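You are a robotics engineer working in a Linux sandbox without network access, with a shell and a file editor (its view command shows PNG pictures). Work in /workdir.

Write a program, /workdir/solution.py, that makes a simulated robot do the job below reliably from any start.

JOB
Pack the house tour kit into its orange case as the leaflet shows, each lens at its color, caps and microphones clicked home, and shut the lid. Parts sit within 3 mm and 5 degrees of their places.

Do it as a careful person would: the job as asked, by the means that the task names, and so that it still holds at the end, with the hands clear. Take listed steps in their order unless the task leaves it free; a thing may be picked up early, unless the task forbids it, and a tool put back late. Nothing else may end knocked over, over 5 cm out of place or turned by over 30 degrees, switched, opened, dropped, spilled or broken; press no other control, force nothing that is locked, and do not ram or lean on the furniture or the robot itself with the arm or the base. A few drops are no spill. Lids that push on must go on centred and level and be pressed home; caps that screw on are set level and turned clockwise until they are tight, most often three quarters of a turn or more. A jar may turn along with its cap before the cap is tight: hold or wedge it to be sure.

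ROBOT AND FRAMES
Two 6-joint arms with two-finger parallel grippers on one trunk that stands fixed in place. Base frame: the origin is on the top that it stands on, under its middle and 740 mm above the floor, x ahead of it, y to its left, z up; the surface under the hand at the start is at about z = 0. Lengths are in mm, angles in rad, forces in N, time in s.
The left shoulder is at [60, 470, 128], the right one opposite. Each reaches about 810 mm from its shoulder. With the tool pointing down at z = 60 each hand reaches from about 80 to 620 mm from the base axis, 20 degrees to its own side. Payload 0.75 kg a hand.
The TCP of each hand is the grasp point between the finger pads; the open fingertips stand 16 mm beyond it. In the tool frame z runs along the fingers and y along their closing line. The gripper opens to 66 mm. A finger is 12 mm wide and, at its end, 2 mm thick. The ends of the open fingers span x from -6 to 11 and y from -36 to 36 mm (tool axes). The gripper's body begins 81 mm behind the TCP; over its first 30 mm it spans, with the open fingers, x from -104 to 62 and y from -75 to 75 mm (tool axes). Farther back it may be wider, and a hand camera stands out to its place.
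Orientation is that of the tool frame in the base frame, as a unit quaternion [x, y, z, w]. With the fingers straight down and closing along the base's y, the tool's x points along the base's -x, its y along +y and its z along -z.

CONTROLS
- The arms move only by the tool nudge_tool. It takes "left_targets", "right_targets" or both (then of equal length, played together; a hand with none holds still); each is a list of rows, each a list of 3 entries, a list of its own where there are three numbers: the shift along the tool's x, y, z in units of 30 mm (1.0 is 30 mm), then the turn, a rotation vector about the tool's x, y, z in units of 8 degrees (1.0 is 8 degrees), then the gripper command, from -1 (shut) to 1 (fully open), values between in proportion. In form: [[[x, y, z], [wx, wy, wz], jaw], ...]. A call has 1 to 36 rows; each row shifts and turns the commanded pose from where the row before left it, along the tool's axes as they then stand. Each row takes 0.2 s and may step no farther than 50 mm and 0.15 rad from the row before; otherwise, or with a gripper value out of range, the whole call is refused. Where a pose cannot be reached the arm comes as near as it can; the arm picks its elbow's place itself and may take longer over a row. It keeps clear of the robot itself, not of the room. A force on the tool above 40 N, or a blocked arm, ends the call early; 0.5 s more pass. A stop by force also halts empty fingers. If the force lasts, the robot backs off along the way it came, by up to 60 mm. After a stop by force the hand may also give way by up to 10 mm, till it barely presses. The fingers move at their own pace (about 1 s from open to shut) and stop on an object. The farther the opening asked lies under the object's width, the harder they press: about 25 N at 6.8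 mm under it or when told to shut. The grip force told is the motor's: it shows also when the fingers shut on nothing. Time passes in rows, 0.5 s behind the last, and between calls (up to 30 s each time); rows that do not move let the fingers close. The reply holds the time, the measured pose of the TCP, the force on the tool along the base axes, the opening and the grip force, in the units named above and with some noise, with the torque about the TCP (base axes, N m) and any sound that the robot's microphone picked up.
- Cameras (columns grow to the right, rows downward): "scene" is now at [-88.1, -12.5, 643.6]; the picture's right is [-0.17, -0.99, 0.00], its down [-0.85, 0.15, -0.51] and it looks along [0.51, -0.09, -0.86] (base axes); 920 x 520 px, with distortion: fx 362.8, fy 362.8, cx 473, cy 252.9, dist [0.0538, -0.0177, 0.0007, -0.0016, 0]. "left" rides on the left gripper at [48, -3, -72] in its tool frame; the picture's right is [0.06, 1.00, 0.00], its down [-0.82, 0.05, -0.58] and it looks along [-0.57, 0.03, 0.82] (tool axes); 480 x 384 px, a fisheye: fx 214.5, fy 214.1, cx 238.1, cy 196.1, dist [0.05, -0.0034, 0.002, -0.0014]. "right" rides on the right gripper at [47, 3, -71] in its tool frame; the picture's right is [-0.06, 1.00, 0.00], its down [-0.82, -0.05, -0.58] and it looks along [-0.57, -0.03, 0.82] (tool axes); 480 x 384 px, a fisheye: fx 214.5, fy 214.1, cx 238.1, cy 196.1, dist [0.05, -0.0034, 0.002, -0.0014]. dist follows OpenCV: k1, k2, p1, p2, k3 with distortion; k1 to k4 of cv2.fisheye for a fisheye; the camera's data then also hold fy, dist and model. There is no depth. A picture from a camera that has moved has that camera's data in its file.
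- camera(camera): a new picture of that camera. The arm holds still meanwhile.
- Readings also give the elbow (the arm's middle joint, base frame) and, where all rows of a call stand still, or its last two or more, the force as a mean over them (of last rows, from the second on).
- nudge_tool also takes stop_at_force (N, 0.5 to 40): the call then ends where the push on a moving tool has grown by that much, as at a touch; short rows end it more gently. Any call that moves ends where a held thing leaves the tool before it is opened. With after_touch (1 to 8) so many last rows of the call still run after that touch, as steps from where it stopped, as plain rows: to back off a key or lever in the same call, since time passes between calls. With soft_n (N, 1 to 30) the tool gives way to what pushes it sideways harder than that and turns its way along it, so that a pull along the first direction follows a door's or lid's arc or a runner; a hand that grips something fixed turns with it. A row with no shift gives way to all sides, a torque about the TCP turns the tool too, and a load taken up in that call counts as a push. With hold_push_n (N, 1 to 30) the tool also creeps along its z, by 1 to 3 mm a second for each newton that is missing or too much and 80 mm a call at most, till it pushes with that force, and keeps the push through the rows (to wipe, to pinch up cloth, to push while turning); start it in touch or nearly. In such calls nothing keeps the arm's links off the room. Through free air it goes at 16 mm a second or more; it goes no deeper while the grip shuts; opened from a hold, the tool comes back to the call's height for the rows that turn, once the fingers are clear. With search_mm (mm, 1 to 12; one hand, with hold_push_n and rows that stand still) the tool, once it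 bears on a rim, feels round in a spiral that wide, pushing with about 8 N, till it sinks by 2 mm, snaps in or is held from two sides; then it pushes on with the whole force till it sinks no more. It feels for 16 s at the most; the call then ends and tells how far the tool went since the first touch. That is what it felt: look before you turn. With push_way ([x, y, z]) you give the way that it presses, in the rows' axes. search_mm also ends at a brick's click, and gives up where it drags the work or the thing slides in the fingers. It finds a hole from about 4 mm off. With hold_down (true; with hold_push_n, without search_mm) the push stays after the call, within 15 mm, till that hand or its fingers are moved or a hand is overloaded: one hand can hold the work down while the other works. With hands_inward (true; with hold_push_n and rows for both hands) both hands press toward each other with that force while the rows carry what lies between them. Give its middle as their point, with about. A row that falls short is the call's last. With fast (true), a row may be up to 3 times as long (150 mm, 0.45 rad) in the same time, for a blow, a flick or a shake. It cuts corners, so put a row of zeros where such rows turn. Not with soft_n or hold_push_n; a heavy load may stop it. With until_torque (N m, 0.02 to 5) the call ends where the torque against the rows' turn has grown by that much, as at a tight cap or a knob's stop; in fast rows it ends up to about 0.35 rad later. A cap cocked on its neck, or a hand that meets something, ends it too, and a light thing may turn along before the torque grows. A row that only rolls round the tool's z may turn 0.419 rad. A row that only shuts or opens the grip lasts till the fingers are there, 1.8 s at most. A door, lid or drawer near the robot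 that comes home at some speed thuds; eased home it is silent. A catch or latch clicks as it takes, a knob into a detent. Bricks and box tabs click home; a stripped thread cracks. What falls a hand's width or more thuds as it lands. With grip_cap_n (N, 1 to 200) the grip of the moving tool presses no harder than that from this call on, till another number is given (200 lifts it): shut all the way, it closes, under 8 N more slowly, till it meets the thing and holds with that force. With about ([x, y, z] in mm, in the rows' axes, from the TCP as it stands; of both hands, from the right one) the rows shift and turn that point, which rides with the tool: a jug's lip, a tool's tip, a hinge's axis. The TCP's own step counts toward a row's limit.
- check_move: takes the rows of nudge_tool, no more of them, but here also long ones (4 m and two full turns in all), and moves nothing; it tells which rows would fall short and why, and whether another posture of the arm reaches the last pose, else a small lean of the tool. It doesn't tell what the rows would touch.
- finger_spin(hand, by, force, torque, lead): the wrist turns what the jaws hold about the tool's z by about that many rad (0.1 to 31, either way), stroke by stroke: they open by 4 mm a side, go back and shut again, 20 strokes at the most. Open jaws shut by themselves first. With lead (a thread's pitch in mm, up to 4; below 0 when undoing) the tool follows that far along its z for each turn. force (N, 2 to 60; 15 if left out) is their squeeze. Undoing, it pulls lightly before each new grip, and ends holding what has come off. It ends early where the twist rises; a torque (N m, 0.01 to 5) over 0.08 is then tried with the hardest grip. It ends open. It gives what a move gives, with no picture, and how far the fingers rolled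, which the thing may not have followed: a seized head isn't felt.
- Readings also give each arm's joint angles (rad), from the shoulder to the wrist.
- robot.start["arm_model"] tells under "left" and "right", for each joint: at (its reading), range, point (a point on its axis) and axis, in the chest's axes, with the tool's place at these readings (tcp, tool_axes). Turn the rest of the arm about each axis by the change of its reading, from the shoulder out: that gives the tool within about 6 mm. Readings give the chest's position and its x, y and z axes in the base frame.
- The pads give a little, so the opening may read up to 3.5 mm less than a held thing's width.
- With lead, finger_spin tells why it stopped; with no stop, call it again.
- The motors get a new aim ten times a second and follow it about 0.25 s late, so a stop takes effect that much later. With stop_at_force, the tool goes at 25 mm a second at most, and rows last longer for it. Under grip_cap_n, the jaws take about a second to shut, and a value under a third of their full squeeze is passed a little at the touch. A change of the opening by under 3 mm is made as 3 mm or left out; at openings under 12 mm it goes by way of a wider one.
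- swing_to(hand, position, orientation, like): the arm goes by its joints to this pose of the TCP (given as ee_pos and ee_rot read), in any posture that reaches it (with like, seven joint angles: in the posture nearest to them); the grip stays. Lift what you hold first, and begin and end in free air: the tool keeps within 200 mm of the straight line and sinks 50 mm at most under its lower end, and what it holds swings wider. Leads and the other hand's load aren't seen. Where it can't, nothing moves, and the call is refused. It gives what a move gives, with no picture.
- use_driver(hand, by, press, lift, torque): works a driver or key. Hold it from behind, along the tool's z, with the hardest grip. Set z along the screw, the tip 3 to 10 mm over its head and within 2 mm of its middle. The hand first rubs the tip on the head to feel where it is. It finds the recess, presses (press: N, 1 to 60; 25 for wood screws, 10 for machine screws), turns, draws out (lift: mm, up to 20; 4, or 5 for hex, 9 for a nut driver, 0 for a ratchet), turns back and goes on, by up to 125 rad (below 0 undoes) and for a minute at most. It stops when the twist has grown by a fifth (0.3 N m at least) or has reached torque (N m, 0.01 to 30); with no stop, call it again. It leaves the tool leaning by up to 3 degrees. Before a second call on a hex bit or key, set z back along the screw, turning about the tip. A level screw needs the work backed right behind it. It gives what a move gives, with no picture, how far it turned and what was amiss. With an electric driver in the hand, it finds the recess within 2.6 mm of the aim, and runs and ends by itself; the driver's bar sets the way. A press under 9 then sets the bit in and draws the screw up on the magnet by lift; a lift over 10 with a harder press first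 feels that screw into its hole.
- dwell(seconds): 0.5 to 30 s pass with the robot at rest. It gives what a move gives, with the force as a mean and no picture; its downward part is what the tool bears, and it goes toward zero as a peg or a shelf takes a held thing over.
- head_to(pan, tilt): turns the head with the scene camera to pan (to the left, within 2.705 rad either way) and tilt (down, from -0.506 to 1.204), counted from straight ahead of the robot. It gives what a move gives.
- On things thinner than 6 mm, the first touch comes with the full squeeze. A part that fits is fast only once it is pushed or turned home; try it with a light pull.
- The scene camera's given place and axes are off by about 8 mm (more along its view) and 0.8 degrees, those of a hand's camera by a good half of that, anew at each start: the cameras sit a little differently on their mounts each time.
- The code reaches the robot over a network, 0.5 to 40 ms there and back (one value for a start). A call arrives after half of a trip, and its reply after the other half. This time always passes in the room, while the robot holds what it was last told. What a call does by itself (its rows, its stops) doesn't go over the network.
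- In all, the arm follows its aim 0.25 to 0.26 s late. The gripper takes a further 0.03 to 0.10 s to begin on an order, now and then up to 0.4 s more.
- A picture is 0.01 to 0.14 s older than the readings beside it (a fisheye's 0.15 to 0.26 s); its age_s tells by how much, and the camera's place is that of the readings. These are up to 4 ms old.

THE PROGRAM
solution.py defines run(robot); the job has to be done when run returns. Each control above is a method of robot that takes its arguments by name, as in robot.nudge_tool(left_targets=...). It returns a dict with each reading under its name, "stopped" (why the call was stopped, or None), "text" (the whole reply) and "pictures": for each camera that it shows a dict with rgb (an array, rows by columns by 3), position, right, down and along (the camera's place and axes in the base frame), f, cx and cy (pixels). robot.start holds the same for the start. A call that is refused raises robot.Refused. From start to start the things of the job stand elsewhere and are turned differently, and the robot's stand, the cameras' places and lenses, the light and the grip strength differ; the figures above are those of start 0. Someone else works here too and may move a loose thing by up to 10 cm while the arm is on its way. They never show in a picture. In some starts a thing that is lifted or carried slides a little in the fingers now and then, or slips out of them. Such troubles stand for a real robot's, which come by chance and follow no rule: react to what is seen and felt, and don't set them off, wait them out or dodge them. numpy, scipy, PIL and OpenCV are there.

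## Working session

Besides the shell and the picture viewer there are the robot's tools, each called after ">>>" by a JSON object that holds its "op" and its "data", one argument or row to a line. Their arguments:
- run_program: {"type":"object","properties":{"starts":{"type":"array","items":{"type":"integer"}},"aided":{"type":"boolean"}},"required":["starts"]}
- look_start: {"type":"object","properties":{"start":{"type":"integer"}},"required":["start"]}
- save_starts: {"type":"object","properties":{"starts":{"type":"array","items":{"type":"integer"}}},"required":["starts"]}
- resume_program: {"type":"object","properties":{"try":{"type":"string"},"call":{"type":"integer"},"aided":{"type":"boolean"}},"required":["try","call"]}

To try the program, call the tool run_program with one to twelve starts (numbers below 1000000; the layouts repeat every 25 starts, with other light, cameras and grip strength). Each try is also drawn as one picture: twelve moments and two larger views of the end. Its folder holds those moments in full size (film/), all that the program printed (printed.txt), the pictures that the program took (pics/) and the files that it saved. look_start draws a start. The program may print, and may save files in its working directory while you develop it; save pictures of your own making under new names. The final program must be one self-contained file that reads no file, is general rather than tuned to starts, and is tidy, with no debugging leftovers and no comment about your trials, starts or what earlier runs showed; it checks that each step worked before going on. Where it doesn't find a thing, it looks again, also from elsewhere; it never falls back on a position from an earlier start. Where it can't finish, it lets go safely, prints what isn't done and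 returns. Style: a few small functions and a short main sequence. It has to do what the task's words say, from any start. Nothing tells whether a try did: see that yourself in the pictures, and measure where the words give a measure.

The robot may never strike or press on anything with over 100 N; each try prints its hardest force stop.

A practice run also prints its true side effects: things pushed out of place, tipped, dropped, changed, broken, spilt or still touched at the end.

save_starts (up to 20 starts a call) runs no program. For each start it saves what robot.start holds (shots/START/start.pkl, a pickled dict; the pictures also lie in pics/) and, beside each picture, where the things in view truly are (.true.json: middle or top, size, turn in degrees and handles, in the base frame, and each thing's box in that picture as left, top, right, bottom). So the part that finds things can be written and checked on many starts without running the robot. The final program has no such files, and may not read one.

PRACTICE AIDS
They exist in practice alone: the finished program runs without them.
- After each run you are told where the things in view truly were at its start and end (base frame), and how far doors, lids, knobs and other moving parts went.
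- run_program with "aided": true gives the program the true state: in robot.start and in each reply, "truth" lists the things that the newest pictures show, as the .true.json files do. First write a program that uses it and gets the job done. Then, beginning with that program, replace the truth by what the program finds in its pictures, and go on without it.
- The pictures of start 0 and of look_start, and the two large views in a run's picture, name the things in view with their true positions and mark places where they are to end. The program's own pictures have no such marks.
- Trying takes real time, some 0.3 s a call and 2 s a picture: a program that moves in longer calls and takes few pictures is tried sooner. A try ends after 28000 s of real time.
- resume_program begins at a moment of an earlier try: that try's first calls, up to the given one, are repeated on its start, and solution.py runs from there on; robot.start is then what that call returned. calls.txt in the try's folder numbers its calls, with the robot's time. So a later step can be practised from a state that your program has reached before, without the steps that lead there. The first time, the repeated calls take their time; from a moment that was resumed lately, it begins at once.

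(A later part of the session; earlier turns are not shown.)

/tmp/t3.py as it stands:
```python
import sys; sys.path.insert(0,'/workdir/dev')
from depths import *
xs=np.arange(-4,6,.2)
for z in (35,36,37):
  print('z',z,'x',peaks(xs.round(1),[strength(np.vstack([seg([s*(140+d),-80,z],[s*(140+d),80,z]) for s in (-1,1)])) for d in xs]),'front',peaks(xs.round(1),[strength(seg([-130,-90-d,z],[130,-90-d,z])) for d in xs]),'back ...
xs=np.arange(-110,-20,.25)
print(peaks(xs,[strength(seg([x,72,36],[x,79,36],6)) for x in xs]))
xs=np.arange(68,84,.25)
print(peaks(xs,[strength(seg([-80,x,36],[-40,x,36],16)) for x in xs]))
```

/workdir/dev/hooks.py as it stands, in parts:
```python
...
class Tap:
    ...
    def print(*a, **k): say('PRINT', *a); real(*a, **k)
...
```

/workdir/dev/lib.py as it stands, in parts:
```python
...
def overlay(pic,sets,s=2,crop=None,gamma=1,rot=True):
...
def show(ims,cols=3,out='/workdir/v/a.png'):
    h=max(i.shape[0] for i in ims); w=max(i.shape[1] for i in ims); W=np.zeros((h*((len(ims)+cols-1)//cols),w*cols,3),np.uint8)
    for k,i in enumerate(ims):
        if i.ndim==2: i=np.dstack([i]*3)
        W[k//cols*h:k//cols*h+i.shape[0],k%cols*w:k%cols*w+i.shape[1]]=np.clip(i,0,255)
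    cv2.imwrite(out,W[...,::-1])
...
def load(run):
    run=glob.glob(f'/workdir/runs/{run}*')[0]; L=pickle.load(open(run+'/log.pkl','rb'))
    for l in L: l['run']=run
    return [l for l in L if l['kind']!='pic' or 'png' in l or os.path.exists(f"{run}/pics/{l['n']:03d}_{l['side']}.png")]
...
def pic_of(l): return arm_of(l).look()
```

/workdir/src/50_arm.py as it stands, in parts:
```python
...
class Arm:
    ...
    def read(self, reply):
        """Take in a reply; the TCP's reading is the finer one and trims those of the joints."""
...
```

```bash
cd /workdir && cat src/80* src/83* src/85* src/90*
```

```text
# ---------------------------------------------------------------- handling the parts

# Where a part is offered to its place, try by try: in mm along the pads and across them.
OFFERS = [(0, 0), (0, 0), (1.2, 0), (-1.2, 0), (0, 1.2), (0, -1.2), (2.4, 0), (-2.4, 0)]


def examine(bench, arm, part):
    """Fix the pose of a loose part by a picture from just above it."""
    quality, pose = locate(arm.look(), part, bench.bodies([part]))
    moved, part.checked = corner_shift(part.shape, pose, part.pose), False
    if quality > 0.52:
        part.pose = pose
    say('examine', round(quality, 2), round(moved, 1), true_err(part))  #DBG
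    if part.pose is not pose or moved > 12:
        raise Setback(f"the {part.name} is not where it was seen")


def check_hold(arm):
    if arm.opening < arm.held_width - 4:
        raise Setback(f"the {arm.held.name} has slipped out")


def see_case(bench, arm):
    """Correct the case's pose by a picture of a hand's camera."""
    picture, known, foam = arm.look(), bench.case.pose, bench.filled_foam
    blockers = [bench.lid] + ([Body("held", arm.held.shape, arm.tool @ arm.hold)] if arm.held else [])
    pivot, best = shift(*origin(arm.tool)[:2], FOAM), Match(0, known)
    for reach, step, turns in ((0, 1, [0]), (9, 1.5, (-1.5, 0, 1.5)), (36, 2.5, np.arange(-12, 13, 2))):
        steps = np.arange(-reach, reach + 0.1, step)
        twists = grid(steps, steps, [0], [0], [0], np.array(turns) * DEG)
        guess = search_edges(picture, foam, known, pivot, twists, blockers)
        pose, share = fit_edges(picture, foam, level(known), pivot, (30, 30, 3, 0.005, 0.005, 0.2), blockers, guess,
                                (4, 3, 2, 2))
        say('  case', reach, round(share, 2), origin(pose) - origin(known))  #DBG
        best = best_of([best, Match(share, pose)])
        if reach and best.quality > 0.8:
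            break
    if best.quality < 0.5:
        raise Setback("the case is not where it was seen")
    bench.case.pose = best.pose


def take(bench, move):
    """Pick a part up with the planned grip."""
    arm, part = move.arm, move.part
    arm.grip(move.opening)
    bench.travel(arm, arm.joints_for(shift(z=move.hover) @ part.pose @ move.grip))
    examine(bench, arm, part)
    goal = part.pose @ move.grip
    above = min(apply(part.pose, part.shape.corners)[:, Z].max() + 7 - (goal @ AT_PINCH)[Z, 3], move.hover - 15)
    arm.home_in(shift(z=above) @ goal, PINCH, 1.2)
    arm.sink(goal[Z, 3], 7, 4.5)
    off = untwist(inverse(arm.tool @ AT_PINCH) @ goal @ AT_PINCH)
    width = arm.grip(0) if length(off[:3]) < 5 else 0
    say('grip', move.width, width, off * (1, 1, 1, 57, 57, 57))  #DBG
    if not move.width - 5 < width < max(move.width + 2, move.opening - SPREAD):
        let_go(arm, move.opening, move.hover)
        raise Setback(f"the grip missed the {part.name}")
    bench.loose.remove(part)
    arm.held, arm.held_width = part, min(width, move.width)
    arm.hold = AT_PINCH @ twist(off * (1, 0, 1, 0, 1, 0)) @ inverse(move.grip @ AT_PINCH)
    arm.rise(move.hover)
    check_hold(arm)


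def let_go(arm, opening, height=HOVER):
    """Open the fingers and lift the hand."""
    arm.held = None
    arm.grip(opening)
    arm.rise(height)


def put_down(bench, arm, target):
    """Set the part in the hand on the table."""
    part, goal = arm.held, target @ inverse(arm.hold)
    bench.travel(arm, arm.joints_for(shift(z=HOVER) @ goal))
    arm.home_in(shift(z=9) @ goal, origin(arm.hold), 3.0)
    arm.sink(goal[Z, 3] - 8, 4, 2.0)
    check_hold(arm)
    say('put down', (arm.tool @ arm.hold)[:3, 3] - origin(target))  #DBG
    part.pose = target
    bench.loose.append(part)
    let_go(arm, arm.opening + SPREAD + 3)


def set_aside(bench, arm):
    """Put the part in the hand down wherever the hand can."""
    part = arm.held
    stops, unsteadiness = table_stops(bench, part, 2)
    if part.kind.round:
        stops, unsteadiness = (stops[:, None] @ part.kind.spins).reshape(-1, 4, 4), np.repeat(unsteadiness, 24)
    costs = unsteadiness + tool_costs(bench, arm, stops @ inverse(arm.hold), arm.opening + SPREAD, (4, HOVER))
    if np.isinf(costs.min()):
        raise Setback(f"there is nowhere to put the {part.name}")
    put_down(bench, arm, stops[costs.argmin()])


def insert(bench, arm, place, seat):
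    """Put the part in the hand into its place, feeling for the rim; tells whether it went all the way home."""
    def over_rim(height, along=0.0, across=0.0):
        tool = bench.case.pose @ shift(z=place.depth + height) @ seat @ inverse(arm.hold)
        return shift(*along * np.cross(tool[:3, Y], (0, 0, 1)) + across * tool[:3, Y]) @ tool

    bench.travel(arm, arm.joints_for(over_rim(30)), 20)
    see_case(bench, arm)
    for offer in OFFERS:
        if tool_costs(bench, arm, over_rim(0)[None], arm.opening, (0, 18))[0] == np.inf:
            break
        arm.slide(over_rim(17, *offer))
        check_hold(arm)
        see_case(bench, arm)
        arm.home_in(over_rim(5, *offer), origin(arm.hold), 0.5)
        say('OFFER', offer, rel(bench.case.pose, arm.tool @ arm.hold, seat) - (0, 0, place.depth, 0, 0, 0), true_rel(arm, seat))  #DBG
        clicks, bottom = arm.clicks, over_rim(-place.depth)[Z, 3]
        arm.sink(bottom - 4, 6)
        if arm.clicks > clicks or arm.tool[Z, 3] - bottom < place.depth / 2 - 0.5:
            say('IN', rel(bench.case.pose, arm.tool @ arm.hold, seat) - (0, 0, place.depth, 0, 0, 0), true_rel(arm, seat))  #DBG
            if arm.clicks == clicks and (place.clicks or arm.tool[Z, 3] - bottom > 1.5):
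                arm.sink(bottom - 8, 18 if place.clicks else 9)
            left, snapped = arm.tool[Z, 3] - bottom, arm.clicks > clicks
            say('BOTTOM', round(left, 1), snapped, true_rel(arm, seat))  #DBG
            check_hold(arm)
            let_go(arm, arm.held_width + SPREAD)
            return snapped if place.clicks else left < 3
        say('MISSED', rel(bench.case.pose, arm.tool @ arm.hold, seat) - (0, 0, place.depth, 0, 0, 0), true_rel(arm, seat))  #DBG
        arm.rise(over_rim(17)[Z, 3] - arm.tool[Z, 3])
    raise Setback(f"the {place.kind.name} does not go in")


def press(bench, spot, force, start):
    """Press on a spot of the case's frame with the shut fingertips, from so high above it.

    Tells whether they came down to it, or something clicked.
    """
    tools = shift(*origin(bench.case.pose @ spot)) @ leaning_hands((0, 10, 20, 30, 40)) @ inverse(AT_PINCH)
    costs = np.array([tool_costs(bench, arm, tools, 0, (8, HOVER)) for arm in bench.arms])
    if np.isinf(costs.min()):
        raise Setback("no hand can get at the spot to be pressed")
    which, best = np.unravel_index(costs.argmin(), costs.shape)
    arm, goal = bench.arms[which], inverse(bench.case.pose) @ tools[best]
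    bench.travel(arm, arm.joints_for(shift(z=HOVER) @ bench.case.pose @ goal), 20)
    if bench.lid_angle:
        see_case(bench, arm)
    arm.grip(0)
    goal, clicks = bench.case.pose @ goal, arm.clicks
    arm.home_in(shift(z=start) @ goal, PINCH, 1.2)
    arm.sink(goal[Z, 3] - 10, force, 3.5)
    down = arm.clicks > clicks or arm.tool[Z, 3] < goal[Z, 3] + 4.5
    say('PRESSED', arm.tool[Z, 3] - goal[Z, 3], arm.clicks > clicks)  #DBG
    arm.rise(HOVER)
    return down


def press_home(bench, place):
    if not press(bench, seat_of(place, place.kind.size[Z]), 30 if place.clicks else 8, place.depth / 2 + 7):
        raise Setback(f"the {place.kind.name} does not go home")


def sits_in(bench, arm, place):
    """Whether a picture of a hand's camera shows a part in a place."""
    picture, seat = arm.look(), bench.case.pose @ seat_of(place)
    pose, share = fit_edges(picture, place.kind.shape, seat, seat, (1, 1, 2, 0.01, 0.01, 0.01),
                            [bench.case, bench.lid, *bench.packed], reaches=(4, 3, 2))
    say('SITS', round(share, 2), origin(inverse(seat) @ pose), true_rel(arm, seat_of(place), Part(place.kind, 1, seat)))  #DBG
    return share > 0.4
# ---------------------------------------------------------------- making room by sliding the case

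CASE_BALLS = np.pad(np.vstack([solid.edges[::7, :3] for solid in OPEN_CASE.solids[:2]]), ((0, 0), (0, 1)))
# Where the case is pinched, and how wide it is there: by the light, or else by the foam in front of its pocket.
BY_LIGHT, BY_FOAM = (shift(22, 8, 42), 22.0), (shift(5, -17, FOAM - 12), 28.0)
EASY, TIGHT, HOPELESS = 5.0, 11.0, 40.0                 # costs of a grip


def hardship(bench, task):
    """What the best grip costs to pick a loose part up, to put one into a place, or to shut the lid."""
    if task is LID:
        costs = lid_sweep(bench, np.linspace(LID_OPEN, 3 * DEG, 6))[0] / 2
    elif isinstance(task, Part):
        costs = picking_costs(bench, task)[0] + task.kind.awkwardness
    else:
        costs = placing_costs(bench, Part(task.kind, 1, None), task)[0] + task.kind.awkwardness
    return min(costs.min(), HOPELESS)


def free_ways(bench):
    """Rows of poses along which the case can slide without touching anything, the shortest first."""
    steps = np.arange(-150, 151, 25)
    ends = grid(steps, steps, np.arange(-45, 46, 15) * DEG)
    others = Obstacles([*FIXED, bench.leaflet, bench.wall, *bench.loose], -np.inf)
    for end in sorted(ends, key=lambda end: length(end * (1, 1, 120))):
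        x, y, yaw = np.linspace(0, end, 10).T
        way = bench.case.pose @ shift(x, y) @ turn(Z, yaw)
        gaps = others.gaps(way, CASE_BALLS).min(1)
        if gaps.min() >= min(gaps[0] - 1, 10):
            yield length(end * (1, 1, 120)), way


def case_handle(bench, way):
    """The arm, its pose in the case's frame and the width it pinches to slide the case along a way; or None."""
    spot, width = BY_LIGHT if any(place.kind is LIGHT for place in bench.filled) else BY_FOAM
    lean, spin = grid(range(-45, 46, 15), (0, 180)).T * DEG
    hands = spot @ turn(Y, lean) @ turn(Z, spin) @ DOWN @ inverse(AT_PINCH)
    heights = (FOAM + 8 - spot[Z, 3], HOVER)
    costs = np.max([[tool_costs(bench.imagined(pose, LID_OPEN), arm, pose @ hands, width + 10, heights)
                     for arm in bench.arms] for pose in way[::3]], 0)
    if costs.min() < 2 * TIGHT:
        which, best = np.unravel_index(costs.argmin(), costs.shape)
        return bench.arms[which], hands[best], width


def slide_case(bench, way, arm, hand, width):
    """Pinch the case, and slide it along a way."""
    motion = inverse(way[0]) @ np.vstack([way[1:], way[-1:], way[-1:]])
    arm.grip(width + 10)
    bench.travel(arm, arm.joints_for(shift(z=HOVER) @ bench.case.pose @ hand), 20)
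    see_case(bench, arm)
    goal = bench.case.pose @ hand
    arm.home_in(shift(z=18) @ goal, PINCH, 1.0)
    arm.sink(goal[Z, 3], 7, 4.0)
    sag = arm.sag.copy()
    try:
        if arm.tool[Z, 3] > goal[Z, 3] + 4 or not width - 6 < arm.grip(0) < width + 3:
            raise Setback("the grip missed the case")
        for pose in bench.case.pose @ motion:
            arm.follow([arm_joints(arm.sign, pose @ hand)], 8.0, rest=0)
            say('  slide', origin(arm.tool) - origin(pose @ hand), arm.opening, np.array(bench.robot.last[arm.side + '_wrist_force']))  #DBG
    finally:
        arm.sag = sag
        arm.follow([arm.joints])
        bench.case.pose = level(arm.tool @ inverse(hand))
        let_go(arm, width + 10)
    see_case(bench, arm)
    say('slid', untwist(inverse(way[-1]) @ bench.case.pose) * (1, 1, 1, 57, 57, 57))  #DBG


def roomier_spot(bench, tasks):
    """The arguments of slide_case that ease these tasks and hinder no other; None without need or way."""
    needs = [hardship(bench, task) for task in tasks]
    if max(needs) < TIGHT:
        return None
    others = [task for task in (*bench.empty, *bench.loose, LID) if task not in tasks]
    allowed = [0] * len(tasks) + [max(hardship(bench, task), EASY) for task in others]
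    best, plan = sum(needs) - 3, None
    for distance, way in free_ways(bench):
        cost, moved = distance / 120, bench.imagined(way[-1], LID_OPEN)
        for task, allowance in zip((*tasks, *others), allowed):
            if cost < best:
                cost += max(hardship(moved, task) - allowance, 0)
        if cost < best and (handle := case_handle(bench, way)):
            best, plan = cost, (way, *handle)
    return plan


def make_room(bench, *tasks):
    """Slide the case if these tasks are hard where it stands, and easier elsewhere."""
    if plan := roomier_spot(bench, tasks):
        say('SLIDE', untwist(inverse(plan[0][0]) @ plan[0][-1]) * (1, 1, 1, 57, 57, 57), plan[1].side, plan[3])  #DBG
        slide_case(bench, *plan)
# ---------------------------------------------------------------- the lid

TAB = shift(0, -194, 20)                # in the lid's frame; the fingers pinch it from both ends
TAB_PIVOT = shift(3.5, 0, 11)           # the point of the tool frame that stays on the tab
LID_FRONT = (0, -70, FOAM + 28)         # where the shut lid is pressed, in the case's frame


def lid_sweep(bench, angles):
    """The cost, the arm and its tool's poses that best carry the tab through the lid's angles, leaning evenly."""
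    leans = np.arange(-75, 76, 7.5) * DEG
    first, last, spin = grid(leans, leans, np.array([90, -90]) * DEG).T
    hands = bench.case.pose @ turn(X, np.linspace(first, last, len(angles))) @ turn(Z, spin) @ DOWN
    hands[..., :3, 3] = origin(lid_pose(bench.case.pose, angles) @ TAB)[:, None]
    tools, costs = hands @ inverse(TAB_PIVOT), np.zeros((2, len(spin)))
    for (angle, poses), (arm, cost) in itertools.product(zip(angles, tools), list(zip(bench.arms, costs))):
        heights, free = (0, 30) if angle in angles[[0, -1]] else (0,), np.isfinite(cost)
        then = bench.imagined(bench.case.pose, angle)
        cost[free] = np.maximum(cost[free], tool_costs(then, arm, poses[free], OPEN, heights))
    costs += 2 * abs(last - first + angles[-1] - angles[0])
    which, best = np.unravel_index(costs.argmin(), costs.shape)
    return costs.min(), bench.arms[which], tools[:, best]


def pinch_tab(bench, arm, tool):
    """Pinch the open lid's tab with the tool at about this pose; gives how far off the tab was."""
    arm.grip(OPEN)
    bench.travel(arm, arm.joints_for(shift(z=30) @ tool))
    lid = bench.lid.pose
    seen, share = fit_edges(arm.look(), LID, lid, lid @ TAB, (4, 4, 4, 0.01, 0.01, 0.01), reaches=(8, 6, 4, 3, 2))
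    off = (origin(seen @ TAB) - origin(lid @ TAB)) * (share > 0.35)
    say('lid', share, off)  #DBG
    arm.home_in(shift(*off + (0, 0, 10)) @ tool, origin(TAB_PIVOT), 1.5)
    arm.sink(tool[Z, 3] + off[Z], 6, 4.0)
    if arm.tool[Z, 3] > tool[Z, 3] + off[Z] + 5 or not 55 < arm.grip(0) < 62:
        let_go(arm, OPEN, 30)
        raise Setback("the grip missed the lid's tab")
    return off


def lower_lid(bench):
    """Ease the lid down by its tab, as far as a hand can follow it."""
    for lowest in (3, 10, 17, 25, 35, 50, 70):
        angles = np.linspace(LID_OPEN, lowest * DEG, 22)
        cost, arm, tools = lid_sweep(bench, angles)
        if np.isfinite(cost):
            break
    else:
        raise Setback("no hand can swing the lid")
    say('lowest', lowest, cost, arm.side)  #DBG
    tools = shift(*np.outer(pinch_tab(bench, arm, tools[0]), angles / LID_OPEN)) @ tools
    clicks = arm.clicks
    try:
        for stretch in np.array_split(tools[1:], 3):
            arm.follow(arm_joints(arm.sign, stretch), 10.0, rest=1)
            bench.lid_angle = 0.0       # from here on it falls shut if it is let go
            say('lid', origin(arm.tool) - origin(stretch[-1]), arm.opening)  #DBG
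        if lowest == 3 and arm.clicks == clicks:
            arm.sink(tools[-1, Z, 3] - 22, 14)
        say('lid end', origin(inverse(bench.case.pose) @ arm.tool @ TAB_PIVOT), arm.opening)  #DBG
    finally:
        let_go(arm, OPEN, 30)


def shut_lid(bench, clicks):
    """Lower the lid if it stands open, and press it until one more than so many clicks have been heard."""
    if bench.lid_angle:
        make_room(bench, LID)
        lower_lid(bench)
    if bench.clicks == clicks:
        press(bench, shift(*LID_FRONT), 25, 14)
    if bench.clicks == clicks:
        raise Setback("the lid does not click shut")
# ---------------------------------------------------------------- the job

def recover(bench):
    """After a setback: park the arms, look over the table, and put down what the hands hold."""
    for arm in bench.arms:
        if arm.held and arm.grip(0) < arm.held_width - 4:
            bench.lost, arm.held = Part(arm.held.kind, 0, arm.tool @ arm.hold), None
        if effort(arm.joints, PARKED) > 90:
            arm.shunned.append(arm.joints)
            with contextlib.suppress(Setback):
                arm.rise(30)
            bench.park(arm)
            arm.reset_aim()
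    if bench.scene_camera is not None:
        survey(bench, bench.lost and bench.lost.kind)
    for arm in bench.arms:
        if arm.held:
            set_aside(bench, arm)


def persist(bench, step, *arguments, tries=8):
    """Do a step, again after each setback."""
    for attempt in range(tries):
        try:
            if attempt:
                recover(bench)
            return step(bench, *arguments)
        except (Setback, bench.robot.Refused) as setback:
            reason = str(setback)
            print(f"Setback: {reason}.")
    raise Failure(reason)


def pack(bench, place):
    """Bring a part to its place, changing the grip or the hand on the table where that is needed."""
    for _ in range(5):
        part = find(bench, place.kind)
        bench.letdowns.append(copy.copy(part))
        make_room(bench, part, place)
        move = next_move(bench, part, place)
        say('MOVE', place.kind.name, move.arm.side, move.width, 'packs' if move.packs else 'via' if move.hover == HOVER else 'FETCH', round(lean_of(move.part.pose @ move.grip) / DEG), bench.robot.t)  #DBG
        take(bench, move)
        bench.letdowns, bench.eyes = [], []
        if move.packs:
            break
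        put_down(bench, move.arm, move.target)
        part.checked = move.hover == HOVER
    else:
        raise Setback(f"the {place.kind.name} was only moved about")
    home = insert(bench, move.arm, place, move.target)
    if not sits_in(bench, move.arm, place):
        raise Setback(f"the {place.kind.name} does not sit in its place")
    bench.filled.append(place)
    if not home:
        persist(bench, press_home, place, tries=3)


def withdraw(bench):
    """Put down what the hands hold, and park the arms."""
    if any(arm.held for arm in bench.arms):
        recover(bench)
    for arm in bench.arms:
        bench.park(arm)


def run(robot):
    bench = Bench(robot)
    try:
        persist(bench, get_ready, tries=3)
        for place in PLACES:
            if place.clicks and not any(other.x == place.x or (other.kind is CHARGER and place.kind is MIC) for other in bench.filled): continue  #DBG
            try: persist(bench, pack, place); continue  #DBG
            except Failure as failure: print('FAILED', place.kind.name, failure); persist(bench, withdraw); continue  #DBG
            persist(bench, pack, place)
        persist(bench, shut_lid, bench.clicks, tries=4)
        persist(bench, withdraw)
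    except Failure as failure:
        left = [place.kind.name for place in bench.empty]
        print(f"Not done: {failure}. The lid is not shut; still to be packed: {', '.join(left) or 'nothing'}.")
        with contextlib.suppress(Failure):
            persist(bench, withdraw, tries=2)
```

```bash
cd /workdir && sed -n 58,100p src/50*; cat dev/x9.py; cat dev/hooks.py | head -120
```

```text
                      @ turn(Y, -35 * DEG) @ turn(Z, 90 * DEG))
        self.read(robot.start)
        self.aim = self.readings.copy()                     # where the motors are told to go
        self.sag = USUAL_SAG.copy()                         # aim minus reading, apart from friction
        self.unloaded = self.force                          # the force that is read in free air
        self.jaw = OPEN
        self.shunned = []                                   # postures in which something went wrong
        self.clicks = 0                                     # how many were heard while it moved
        self.held = None                                    # the part in the hand
        self.held_width = OPEN                              # the opening when it was gripped
        self.hold = None                                    # its pose in the tool frame

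    def read(self, reply):
        """Take in a reply; the TCP's reading is the finer one and trims those of the joints."""
        angles, place = np.delete(reply[self.side + "_joint angles"], 2), reply[self.side + "_ee_pos"]
        trim = solve(lambda trim: (origin(arm_frames(self.sign, angles + trim)[2]) - place) / 0.1,
                     np.full(6, 7e-4), outlier=np.inf, rounds=1)
        self.readings = angles + trim
        self.opening = reply[self.side + "_grip_width"]
        self.force = reply[self.side + "_wrist_force"][Z]

    @property
    def joints(self):
        return self.readings + self.offsets

    @property
    def tool(self):
        return arm_frames(self.sign, self.joints)[2]

    def slack(self, joints):
        """How far each joint is from the ends of its range."""
        return np.minimum(joints - self.offsets - JOINT_LOW, JOINT_HIGH - joints + self.offsets)

    def joints_for(self, tool):
        """Joint angles for a pose (or a stack of poses) of the TCP; NaN beyond the joints' range."""
        joints = arm_joints(self.sign, tool)
        return np.where((self.slack(joints) > 0).all(-1, keepdims=True), joints, np.nan)

    def rows_to(self, aim, pace):
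        """Rows for nudge_tool that take the aim straight through joint space, pace mm at a time."""
        for count in itertools.count(1):
            tools = arm_frames(self.sign, np.linspace(self.aim, aim, count + 1))[2]
            steps = untwist(inverse(tools[:-1]) @ tools[1:])
def drop(bench, place, rng, on_case):
    part = find(bench, place.kind); move = next_move(bench, part, place); take(bench, move); arm = move.arm; bench.eyes = []; bench.letdowns = []
    base = shift(*-origin(arm.tool @ arm.hold)) @ arm.tool; base = shift(*-apply(base @ arm.hold, part.kind.centre[None])[0]) @ base
    n = 400
    if on_case: spots = apply(bench.case.pose, np.c_[rng.uniform(-120, 120, n), rng.uniform(-75, 65, n), rng.uniform(95, 135, n)])
    else: spots = np.c_[free_spots(bench, part, 1)[rng.integers(0, 2, n)], rng.uniform(60, 130, n)]
    lean = rng.choice([0, 0, 20, 45]) if on_case else rng.choice([30, 60])
    tools = shift(*spots.T) @ turn(Z, rng.uniform(0, 6.3, n)) @ turn(X, rng.uniform(.7, 1, n) * lean * DEG) @ turn(Z, rng.uniform(0, 6.3, n)) @ base
    ok = np.flatnonzero(tool_costs(bench, arm, tools, OPEN, (-15, 0, 20)) < 9)
    if not len(ok): raise Setback('nowhere to drop')
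    bench.travel(arm, arm.joints_for(tools[ok[0]])); arm.held = None; arm.grip(OPEN); arm.rise(20); p = bench.overview()
    T = [t for t in bench.robot.truth if TKINDS.get(t['name']) is part.kind and not any(length(np.array(t['centre']) - b.centre) < 20 for b in bench.loose)]
    t = min(T, key=lambda t: length((np.array(t['centre']) - spots[ok[0]])[:2])) if T else dict(centre=spots[ok[0]] * (1, 1, 0) + (0, 0, 50), foot_top_z=(0, 80), tilt=None)
    c = np.array(t['centre'], float); say('DROPPED', part.name, on_case, lean, 'moved', round(length((c - spots[ok[0]])[:2])), apply(inverse(bench.case.pose), c[None])[0], t['foot_top_z'], t['tilt'])
    LOG.append(dict(kind='drop', n=bench.robot.n, name=part.name, on_case=on_case, at=spots[ok[0]], truth=t, pose=tools[ok[0]] @ arm.hold))
    try:
        for k in range(2):
            spot = np.r_[c[:2] + rng.uniform(-25, 25, 2) * on_case * (k == 0), max(c[2], 12)]
            look_at(bench, spot, np.eye(3)[Z])
    finally:
        FIXED.append(Body('clutter', Shape(Prism(circle(length(part.kind.shape.high - part.kind.shape.low)), 0, t['foot_top_z'][1], None)), shift(*c[:2])))
def _run(robot):
    bench = Bench(robot); persist(bench, get_ready, tries=3); rng = np.random.default_rng(int(abs(bench.case.pose[0, 3]) * 1000))
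    order = list(rng.permutation([0, 1, 2, 3, 5, 6, 7, 11])); packs = order[:2]
    drops = [i for i in [order[2], order[3], 8, 12, 4, 9, 2 if 2 in order[4:] else order[4]]]; rng.shuffle(drops)
    for i in packs:
        with contextlib.suppress(Failure): persist(bench, pack, PLACES[i], tries=2)
    for k, i in enumerate(drops):
        with contextlib.suppress(Failure): persist(bench, drop, PLACES[i], rng, k % 3 != 1 if i in (2, 3, 4, 8, 9) else k != 3, tries=1)
        if any(a.held for a in bench.arms):
            with contextlib.suppress(Setback): recover(bench)
    withdraw(bench)

# ---------------------------------------------------------------- dev hooks
import pickle, time, traceback, sys
np.set_printoptions(precision=2, suppress=True, linewidth=200)
LOG = []
class Tap:
    def __init__(s, robot):
        s.r = robot; s.start = robot.start; s.Refused = robot.Refused; s.n = 0; s.truth = robot.start.get('truth'); s.t = 0; s.last = None
    def __getattr__(s, name):
        f = getattr(s.r, name)
        def call(**k):
            t0 = time.time(); d = f(**k); s.n += 1; s.last = d
            if d.get('truth'): s.truth = d['truth']
            if name == 'camera' and k['camera'] == 'scene':
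                shot = d['pictures']['scene']; LOG.append(dict(kind='scene', n=s.n, png=cv2.imencode('.png', np.asarray(shot['rgb']))[1], shot={k: v for k, v in shot.items() if k != 'rgb'}, truth=d.get('truth')))
            if s.n % 100 == 0: dump()
            s.t = d.get('t', s.t)
            LOG.append(dict(kind='call', n=s.n, name=name, real=time.time() - t0, args={a: (len(b) if 'targets' in a else b) for a, b in k.items()}, reply={a: b for a, b in d.items() if a != 'pictures'}))
            return d
        return call
_look = Arm.look
def look(arm):
    p = _look(arm); shot = arm.robot.last['pictures'][arm.side]; p.n = arm.robot.n
    LOG.append(dict(kind='pic', n=p.n, png=cv2.imencode('.png', np.asarray(shot['rgb']))[1], side=arm.side, shot={k: v for k, v in shot.items() if k != 'rgb'}, pose=p.pose, tool=arm.tool, readings=arm.readings, offsets=arm.offsets, mount=arm.mount, opening=arm.opening, tag=sys._getframe(1).f_code.co_name, held=arm.held and arm.held.name, hold=arm.hold, grasp=arm.hold, state=state(), truth=arm.robot.last.get('truth')))
    return p
Arm.look = look
BENCH = []
_init = Bench.__init__
def _binit(b, robot): _init(b, robot); BENCH[:] = [b]
Bench.__init__ = _binit
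def state():
    b = BENCH[0]; return dict(case=b.case.pose, leaflet=b.leaflet.pose, wall=b.wall.pose, lid=b.lid_angle, loose=[(p.name, p.quality, p.pose, p.checked) for p in b.loose], filled=[PLACES.index(p) for p in b.filled], scene=b.scene_camera)
def dump(): pickle.dump(LOG, open('log.pkl', 'wb'))
def truth_pose(t):
    return shift(*t['centre'][:2]) @ turn(Z, t['yaw'] * DEG)
TKINDS = {'blue lens': BLUE_LENS, 'green lens': GREEN_LENS, 'red lens': RED_LENS, 'microphone charger': CHARGER, 'camera battery': BATTERY, 'video light': LIGHT, 'tour camera': CAMERA, 'folded tripod': TRIPOD, 'lens cap': CAP, 'clip microphone': MIC}
def part_pose(t):
    T = truth_pose(t); k = TKINDS[t['name']]; c = {'folded tripod': (14.5, 0, 0), 'tour camera': (0, -4.5, 0)}.get(t['name'], (0, 0, 0))
    if t['tilt'] > 45: return T @ turn(Z, 180 * DEG) @ k.rests[1]
    return T @ shift(-c[0], -c[1], t['foot_top_z'][0])
def from_truth(bench, things):
    bench.leaflet.pose = shift(400, 330) @ turn(Z, -90 * DEG); bench.doubt[:] = 0
    for i, t in enumerate(things):
        if t['name'] == 'orange kit case': bench.case.pose = truth_pose(t)
        elif t['name'] == 'leaflet': bench.leaflet.pose = truth_pose(t) @ shift(0, -96)
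        elif t['name'] in TKINDS: bench.loose.append(Part(TKINDS[t['name']], 1, part_pose(t)))
def say(*a):
    line = f'[{CUR[0].n if CUR else 0}] ' + ' '.join(str(np.round(x, 1) if isinstance(x, np.ndarray) else round(float(x), 2) if isinstance(x, (float, np.floating)) else x) for x in a)
    if CUR: open('say.txt', 'a').write(line + '\n')
    elif VERBOSE: print(line)
def true_err(part):
    T = [t for t in (CUR[0].truth if CUR and CUR[0].truth else []) if t['name'] in TKINDS]
    if not T: return ''
    t = min(T, key=lambda t: length(np.array(t['centre']) - part.centre)); d = part.centre - t['centre']; m = 360 / len(part.kind.spins); D = part.pose @ inverse(part_pose(t))
    return f"E{'' if TKINDS[t['name']] is part.kind else '!' + t['name']} {d[0]:.0f} {d[1]:.0f} {d[2]:.0f} y{0 if part.kind.round else (np.arctan2(D[1, 0], D[0, 0]) / DEG + m / 2) % m - m / 2:.0f}" + (' TILT' if D[2, 2] < .9 else '')
CUR = []; VERBOSE = 0
def rel(case_pose, pose, seat):
    D = inverse(case_pose) @ pose; return np.r_[origin(D) - origin(seat), untwist(D @ inverse(seat))[3:] / DEG]
def true_rel(arm, seat, part=None):
    part = part or arm.held; T = arm.robot.last.get('truth') or []; c = [t for t in T if t['name'] == 'orange kit case']; ps = [t for t in T if TKINDS.get(t['name']) is part.kind]
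    if not c or not ps: return 'T?'
    C = truth_pose(c[0]); t = min(ps, key=lambda t: length(apply(inverse(C), np.array([t['centre']]))[0] - origin(seat) - (0, 0, 20)))
    d = apply(inverse(C), np.array([t['centre']]))[0] - apply(seat, part.kind.centre[None])[0]; m = 360 / len(part.kind.spins)
    return f"T {d[0]:.1f} {d[1]:.1f} z{t['foot_top_z'][0] - seat[2, 3]:.1f} yaw {0 if part.kind.round else (t['yaw'] - c[0]['yaw'] + m / 2) % m - m / 2:.0f} tilt {t['tilt']}"
def extra(text): return ' | '.join(l for l in text.split('\n') if not l.startswith(('t:', 'left_', 'right_', 'chest', 'head', 'left joints', 'right joints')))
_send = Arm.send
def send(arm, rows, **o):
    aim = arm.aim.copy(); r = _send(arm, rows, **o); LOG.append(dict(kind='aim', n=arm.robot.n, side=arm.side, aim=aim, q=arm.readings.copy(), off=arm.offsets)); return r
Arm.send = send
_run = run
def run(robot):
    global print
    robot = Tap(robot); CUR.append(robot); t0 = time.time(); real = print
    def print(*a, **k): say('PRINT', *a); real(*a, **k)
    try: _run(robot)
    except Exception: say(traceback.format_exc()); real(traceback.format_exc()[-400:])
    real(robot.n, 'calls', round(robot.t), 's', round(time.time() - t0), 'real', round(time.process_time()), 'cpu'); dump()
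```

```bash
cd /workdir && cat dev/lib.py; cat dev/all.py; cat dev/t3.py | head -40; cat dev/pics.py; cat dev/ed.py; ls runs | tail -5; ls runs/027* | head
```

```text
import pickle,glob,sys,time,json,os
exec(''.join(open(f).read()+'\n\n' for f in sorted(glob.glob('/workdir/src/*.py'))))
np.set_printoptions(precision=2,suppress=True,linewidth=200)
def overlay(pic,sets,s=2,crop=None,gamma=1,rot=True):
    im=cv2.resize((255*(np.clip(pic.rgb,0,255)/255)**gamma).astype(np.uint8),None,fx=s,fy=s,interpolation=cv2.INTER_CUBIC)
    for P,col in zip(sets,[(0,255,255),(255,0,255),(255,255,0),(255,0,0),(0,0,255)]*9):
        if len(P):
            for p in (pic.project(P)+.5)*s-.5:
                if abs(p).max()<1e4: cv2.circle(im,(int(p[0]*16),int(p[1]*16)),9,col,-1,cv2.LINE_AA,4)
    if crop is not None:
        c,r=crop; c=(pic.project(np.array(c,float))*s).astype(int); r=int(r*s); im=cv2.copyMakeBorder(im,2*r,2*r,2*r,2*r,0); c=np.clip(c,-r,np.array(im.shape[1::-1])-3*r); im=im[c[1]+r:c[1]+3*r,c[0]+r:c[0]+3*r]
    return im[::-1,::-1] if pic.fisheye and rot else im
def show(ims,cols=3,out='/workdir/v/a.png'):
    h=max(i.shape[0] for i in ims); w=max(i.shape[1] for i in ims); W=np.zeros((h*((len(ims)+cols-1)//cols),w*cols,3),np.uint8)
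    for k,i in enumerate(ims):
        if i.ndim==2: i=np.dstack([i]*3)
        W[k//cols*h:k//cols*h+i.shape[0],k%cols*w:k%cols*w+i.shape[1]]=np.clip(i,0,255)
    cv2.imwrite(out,W[...,::-1])
from PIL import Image
def load(run):
    run=glob.glob(f'/workdir/runs/{run}*')[0]; L=pickle.load(open(run+'/log.pkl','rb'))
    for l in L: l['run']=run
    return [l for l in L if l['kind']!='pic' or 'png' in l or os.path.exists(f"{run}/pics/{l['n']:03d}_{l['side']}.png")]
class _R:
    def camera(s,camera): return {'pictures':{camera:s.c}}
def arm_of(l):
    a=Arm.__new__(Arm); a.robot=_R(); a.side=l['side']; a.sign=1 if a.side=='right' else -1
    for k in ('readings','offsets','mount','opening'): setattr(a,k,l[k])
    a.robot.c=dict(l['shot'],rgb=cv2.imdecode(l['png'],1) if 'png' in l else np.array(Image.open(f"{l['run']}/pics/{l['n']:03d}_{l['side']}.png").convert('RGB'))); return a
def pic_of(l): return arm_of(l).look()
exec(open('/workdir/dev/lib.py').read()); exec(open('/workdir/dev/hooks.py').read())
LAY=pickle.load(open('/workdir/dev/layouts.pkl','rb'))
LF=pickle.load(open('/workdir/dev/leaflets.pkl','rb')) if os.path.exists('/workdir/dev/leaflets.pkl') else {}
class R: pass
def bench_of(n):
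    r=R(); r.start=pickle.load(open(f'/workdir/shots/{n}/start.pkl','rb')); b=Bench(r); from_truth(b,list(LAY[n%25].values()))
    if n%25 in LF: b.wall.pose=shift(12)@LF[n%25][1]
    if n%25 in LF and not any(t['name']=='leaflet' for t in LAY[n%25].values()): b.leaflet.pose=LF[n%25][0]
    return b
COL=dict(table=(0,90,0),dark=(110,110,110),white=(255,255,255),yellow=(255,255,0),teal=(0,180,180),blue=(50,80,255),green=(80,255,80),red=(255,0,0),cyan=(255,0,255),orange=(255,128,0))
def cmap(c): 
    L=np.array([c.like[k] for k in COL]); return np.array(list(COL.values()))[L.argmax(0)]*L.max(0)[...,None]*(.4+.6*c.open[...,None])
def start_picture(n):
    b=bench_of(n); p=Picture(b.robot.start['pictures']['scene'])
    for a in b.arms:
        u,f,t=arm_frames(a.sign,a.joints)
        for T,B in ((u,np.vstack([UPPER_ARM,[(0,0,60,50),(0,0,120,50),(60,0,300,55)]])),(f,FOREARM),(t,HAND),(t@shift(y=33),FINGER),(t@shift(y=-33),FINGER*(1,-1,1,1))):
            for c,r in zip(apply(T,B[:,:3]),B[:,3]):
                if dot(c-p.eye,p.pose[:3,2])>60: cv2.circle(p.blind,tuple(p.project(c).astype(int).tolist()),int((r+10)*p.focus[0]/dot(c-p.eye,p.pose[:3,2])*1.15),1,-1)
    return b,p
yaw=lambda T:np.arctan2(T[1,0],T[0,0])/DEG
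wrap=lambda a,m=360:(a+m/2)%m-m/2
Arm.look=_look; Arm.send=_send
__name__='x'
exec(open('/workdir/dev/f1.py').read())
def full(run,n):
    L=load(run); l=[l for l in L if l['kind']=='pic' and l['n']<=n][-1]; b=bench_at(l); b.arms=[]; b.doubt=np.zeros(len(TABLE))
    for side in('left','right'):
        a=arm_of([x for x in L if x['kind']=='pic' and x['side']==side and x['n']<=n][-1]); a.shunned=[]; a.held=None; a.readings=[x for x in L if x['kind']=='aim' and x['side']==side and x['n']<=n][-1]['q']; b.arms.append(a)
    return b,l
if len(sys.argv)>1:
  for run,n in (('025_start144',660),('025_start130',840),('025_start145',540)):
    b,l=full(run,n); print(run,[(p.name,p.centre.round().tolist(),round(p.quality,2),p.checked,round(p.pose[2,2],1),hardship(b,p)) for p in b.loose],[p.kind.name for p in b.empty])
  b,l=full('025_start130',840); W=list(free_ways(b)); print(len(W),[(round(d),case_handle(b,w) is not None) for d,w in W[:20]])
  for n in (25,28,30,32):
    pass
# pics.py RUN n n n ... : pictures with what the program believes (cyan loose, magenta case/lid/leaflet), truth centres (yellow)
__name__='x'
exec(open('/workdir/dev/f1.py').read())
L=load(sys.argv[1]); ims=[]; S=float(os.environ.get('S',1.3)); C=int(os.environ.get('C',3))
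for n in map(int,sys.argv[2:]):
    l=[l for l in L if l['kind'] in('pic','scene') and l['n']<=n][-1]
    if l['kind']=='scene':
        s=([x for x in L if x['kind']=='pic' and x['n']>l['n']]+[x for x in L if x['kind']=='pic'][-1:])[0]; b=bench_at(s); p=Picture(dict(l['shot'],rgb=cv2.imdecode(l['png'],1)),s['state']['scene'])
    else: b=bench_at(l); p=pic_of(l)
    E=lambda B:np.vstack([np.zeros((0,3))]+[visible_outline(p,x.shape,x.pose,[])[0] for x in B])
    held=[Body('h',KN[l['held']].shape,l['tool']@l['hold'])] if l.get('held') else []
    im=overlay(p,[E(b.loose+held),E([b.lid,b.leaflet,b.case])[::3]] if not os.environ.get('RAW') else [],s=S,gamma=float(os.environ.get('G',.8))).copy()
    cv2.putText(im,f"{l['n']} {l.get('tag','')} {l.get('side','')}",(5,18),0,.6,(255,255,0),2); ims.append(im)
show(ims,min(C,len(ims)))
def sub(f,a,b,n=1):
    import glob
    f=glob.glob('/workdir/src/'+f+'*')[0] if '/' not in f else f
    s=open(f).read(); assert s.count(a)>=1,(f,a); assert n==0 or s.count(a)==n,(f,a,s.count(a)); open(f,'w').write(s.replace(a,b))
def cut(f,a,b,new):
    import glob
    f=glob.glob('/workdir/src/'+f+'*')[0] if '/' not in f else f
    s=open(f).read(); i=s.index(a); j=len(s) if b is None else s.index(b,i+1); open(f,'w').write(s[:i]+new+s[j:])
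027_start166
027_start168
027_start171
027_start173
027_start174
runs/027_start152:
calls.txt
film
film.png
log.pkl
pics
printed.txt
say.txt
solution.py
```

```bash
cd /workdir && cat dev/f1.py | head -20; grep -h DROPPED runs/027*/say.txt | wc -l; for d in runs/027*; do grep DROPPED $d/say.txt | sed "s/^/${d: -3} /; s/DROPPED //; s/  */ /g"; done
```

```text
exec(open('/workdir/dev/all.py').read())
KN={k.name:k for k in KINDS}
def bench_at(l):
    b=Bench.__new__(Bench); s=l['state']; b.case,b.leaflet,b.wall=Body('case',CASE,s['case']),Body('leaflet',LEAFLET,s['leaflet']),Body('wall',WALL,s['wall']); b.lid_angle=s['lid']; b.loose=[]
    for n,q,p,c in s['loose']: b.loose.append(Part(KN[n],q,p)); b.loose[-1].checked=c
    b.filled=[PLACES[i] for i in s['filled']]; return b
if __name__=='__main__':
    l=[l for l in load(sys.argv[1]) if l['kind']=='pic' and l['n']==int(sys.argv[2])][0]; b=bench_at(l); p=pic_of(l)
    T=[t for t in l['truth'] if t['name']=='video light'][0]; tp=part_pose(T)
    part=min(b.loose,key=lambda q:length(q.centre-T['centre'])); print(part.name,part.quality,part.centre,T); b.loose.remove(part)
    c=Colours(p,b.bodies(),5).within_table()
    for k in (LIGHT,TRIPOD): print(k.name,[round(float(m.quality),2) for m in c.match(k.shape,poses_at(k,k.rests[0],np.array(T['centre'])),30,2.5)[:3]])
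    print(c.refine(LIGHT.shape,tp,9,1.5).quality, c.blobs())
    show([overlay(p,[visible_outline(p,LIGHT.shape,tp,[])[0]],s=1.5),overlay(p,[],s=1.5)*0+cv2.resize(np.dstack([length(c.excess)*600*c.open]*3),None,fx=1.5,fy=1.5)[::-1,::-1]],2)
65
152 [130] battery True 0 moved 9 [-72.7 -3.5 54.2] [36.0, 76.0] 0
152 [156] light False 30 moved 41 [310.2 222.8 11. ] [0.0, 22.0] 90
152 [182] blue lens True 45 moved 49 [-92.2 51.1 43.2] [17.0, 74.0] 135
152 [207] microphone False 30 moved 78 [278.1 -17.1 11.6] [0.0, 24.0] 90
152 [234] cap False 60 moved 46 [-237. -193. 3.3] [0.0, 12.0] 180
152 [263] cap True 45 moved 44 [-40.1 29.2 40.3] [36.0, 48.0] 180
155 [134] camera True 20 moved 40 [ 1.3 17.6 53.7] [36.0, 71.0] 90
155 [158] microphone True 0 moved 38 [-107.6 -12.5 42.4] [36.0, 50.0] 90
155 [183] green lens True 0 moved 15 [-50.4 -45.1 44.6] [18.0, 72.0] 43
155 [207] cap False 60 moved 95 [ -86.3 -383.5 5.5] [0.0, 12.0] 180
156 [136] tripod True 0 moved 46 [-27.2 28.7 49.4] [36.0, 64.0] 90
156 [162] microphone True 20 moved 15 [-73.2 31.8 42.5] [36.0, 50.0] 90
156 [186] green lens True 45 moved 144 [ 53.2 -110.7 16.7] [-3.0, 37.0] 90
156 [214] cap False 60 moved 127 [-343.9 106.9 5.4] [0.0, 12.0] 180
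156 [239] cap True 0 moved 9 [ 7.7 12.5 41.5] [36.0, 48.0] 0
157 [139] light True 0 moved 2 [ 90.4 -68.1 56.1] [36.0, 78.0] 0
157 [165] blue lens True 0 moved 7 [ 6. 63. 52.8] [36.0, 70.0] 0
157 [191] battery True 45 moved 137 [-104.8 10.4 31.1] [11.0, 51.0] 0
157 [220] cap False 30 moved 21 [-234.6 35.1 6.7] [0.0, 12.0] 0
157 [247] cap True 0 moved 5 [-35.6 -61.5 41.6] [36.0, 48.0] 0
161 [137] green lens True 45 moved 140 [91.3 56.5 45.2] [18.0, 72.0] 137
161 [162] camera True 45 moved 16 [-30.1 -24. 56.8] [36.0, 78.0] 0
161 [190] microphone True 45 moved 24 [ 97.4 -43.3 27.2] [20.0, 34.0] 90
161 [210] battery True 0 moved 58 [ 42. -71.7 43. ] [36.0, 49.0] 90
162 [136] cap True 20 moved 7 [-61.3 -8.6 41.7] [36.0, 48.0] 0
162 [161] blue lens True 0 moved 13 [82.8 -1.9 52.9] [36.0, 70.0] 0
162 [186] light True 0 moved 32 [-117.4 -14.7 46.7] [36.0, 58.0] 90
162 [215] microphone True 0 moved 218 [ 289. -185.2 13.9] [0.0, 28.0] 180
162 [242] green lens True 0 moved 27 [-50.9 17.2 50.8] [36.0, 66.0] 180
163 [133] camera True 45 moved 32 [78.5 18.3 52. ] [26.0, 76.0] 89
163 [158] light False 60 moved 133 [171.4 209.8 21.6] [0.0, 42.0] 180
163 [184] cap True 0 moved 6 [ 14.8 -42.2 43.1] [36.0, 48.0] 0
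163 [210] microphone False 60 moved 42 [294. 93.3 8.3] [0.0, 14.0] 90
163 [236] battery False 60 moved 63 [236.1 -71. 8.7] [0.0, 13.0] 90
163 [261] cap True 45 moved 7 [-44.7 -56.4 43. ] [36.0, 48.0] 0
166 [139] camera True 20 moved 73 [181.1 -39.9 14.9] [-9.0, 40.0] 90
166 [165] red lens True 20 moved 107 [ -27.3 -146.2 17.1] [-5.0, 39.0] 90
166 [190] battery True 20 moved 56 [93.6 84.3 52.2] [36.0, 70.0] 90
166 [215] cap True 20 moved 63 [-55.6 46.8 35.9] [15.0, 56.0] 144
166 [241] light False 30 moved 49 [276.4 -2.1 9.4] [0.0, 22.0] 90
166 [266] microphone True 20 moved 15 [-103.5 -47.1 32.3] [17.0, 47.0] 43
166 [291] cap True 20 moved 10 [107.9 -7.9 41.2] [36.0, 48.0] 0
168 [123] cap True 0 moved 5 [-38.2 -28.6 41.7] [36.0, 48.0] 0
168 [152] camera True 20 moved 13 [ 51.2 -50.6 66.6] [46.0, 88.0] 0
168 [191] green lens True 0 moved 5 [-107.1 -76.1 50.6] [36.0, 66.0] 0
168 [216] cap True 0 moved 8 [-63.8 -22.9 48.7] [33.0, 64.0] 22
171 [128] cap True 20 moved 1 [-25.4 20.1 41.3] [36.0, 48.0] 0
171 [159] microphone True 0 moved 6 [ 41.3 -65.6 42. ] [36.0, 50.0] 90
171 [185] cap True 0 moved 24 [-78.8 -5.4 48.7] [35.0, 64.0] 25
171 [212] light False 60 moved 51 [ 274.5 -107.1 8.6] [0.0, 22.0] 90
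171 [239] red lens True 0 moved 9 [-26.4 -43. 56.4] [36.0, 78.0] 0
173 [125] cap True 20 moved 7 [-88.9 -34.7 41.7] [36.0, 48.0] 0
173 [151] light False 60 moved 73 [223.4 213. 10.7] [0.0, 22.0] 90
173 [176] cap True 20 moved 4 [-29.3 50.9 41.5] [36.0, 48.0] 0
173 [201] battery True 45 moved 109 [ 2.1 70.8 42.5] [36.0, 49.0] 90
173 [223] microphone True 0 moved 5 [-1.3 -3.8 42.9] [36.0, 50.0] 90
173 [249] tripod True 45 moved 33 [56.5 67.7 50.8] [36.0, 67.0] 90
173 [275] blue lens True 0 moved 0 [ 94.4 -30.2 63.5] [46.0, 80.0] 0
174 [189] microphone True 0 moved 3 [-115.3 35.1 42.7] [36.0, 50.0] 90
174 [215] light False 30 moved 13 [ 87.5 -283.7 20.4] [0.0, 42.0] 0
174 [241] cap True 20 moved 0 [ 53.7 -14.8 46.7] [33.0, 61.0] 18
174 [267] battery True 45 moved 67 [32.1 9.1 29.7] [10.0, 50.0] 180
174 [286] cap False 60 moved 38 [ 16. 282. 6.1] [0.0, 12.0] 0
174 [312] battery True 45 moved 35 [ 15.3 -22.8 42.7] [36.0, 49.0] 90
174 [337] camera True 0 moved 2 [-22.3 -57.8 56.6] [36.0, 78.0] 0
```

```bash
cd /workdir && cat > dev/d1.py <<'EOF'
# drops.py: list of drop cases with pictures
__name__='x'
exec(open('/workdir/dev/f1.py').read())
def drops():
    out=[]
    for run in sorted(glob.glob('/workdir/runs/027*')):
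        r=os.path.basename(run); L=load(r); prev=[]
        for i,l in enumerate(L):
            if l['kind']=='drop':
                nxt=[x['n'] for x in L[i+1:] if x['kind']=='drop'][:1]+[1e9]
                pics=[x for x in L[i:] if x['kind']=='pic' and x['tag']=='look_at' and x['n']<l['n']+14][:2]
                scenes=[x for x in L[:i] if x['kind']=='scene']
                out.append(dict(l,run=r,pics=pics,scenes=scenes,prev=list(prev))); prev.append(l)
    return out
EOF
cat > dev/d2.py <<'EOF'
exec(open('/workdir/dev/d1.py').read())
D=[d for d in drops() if d['pics'] and d['truth']['foot_top_z'][0]>5]; print(len(D))
a=int(sys.argv[1]); ims=[]
for d in D[a:a+20]:
    l=d['pics'][-1]; p=pic_of(l); im=overlay(p,[],s=1.5,crop=(d['truth']['centre'],110),gamma=.8).copy(); cv2.putText(im,f"{d['run'][-3:]} {d['n']} {d['name']}",(5,18),0,.6,(255,255,0),2); ims.append(im)
show(ims,5)
EOF
python3 dev/d2.py 0
```

```text
46
```

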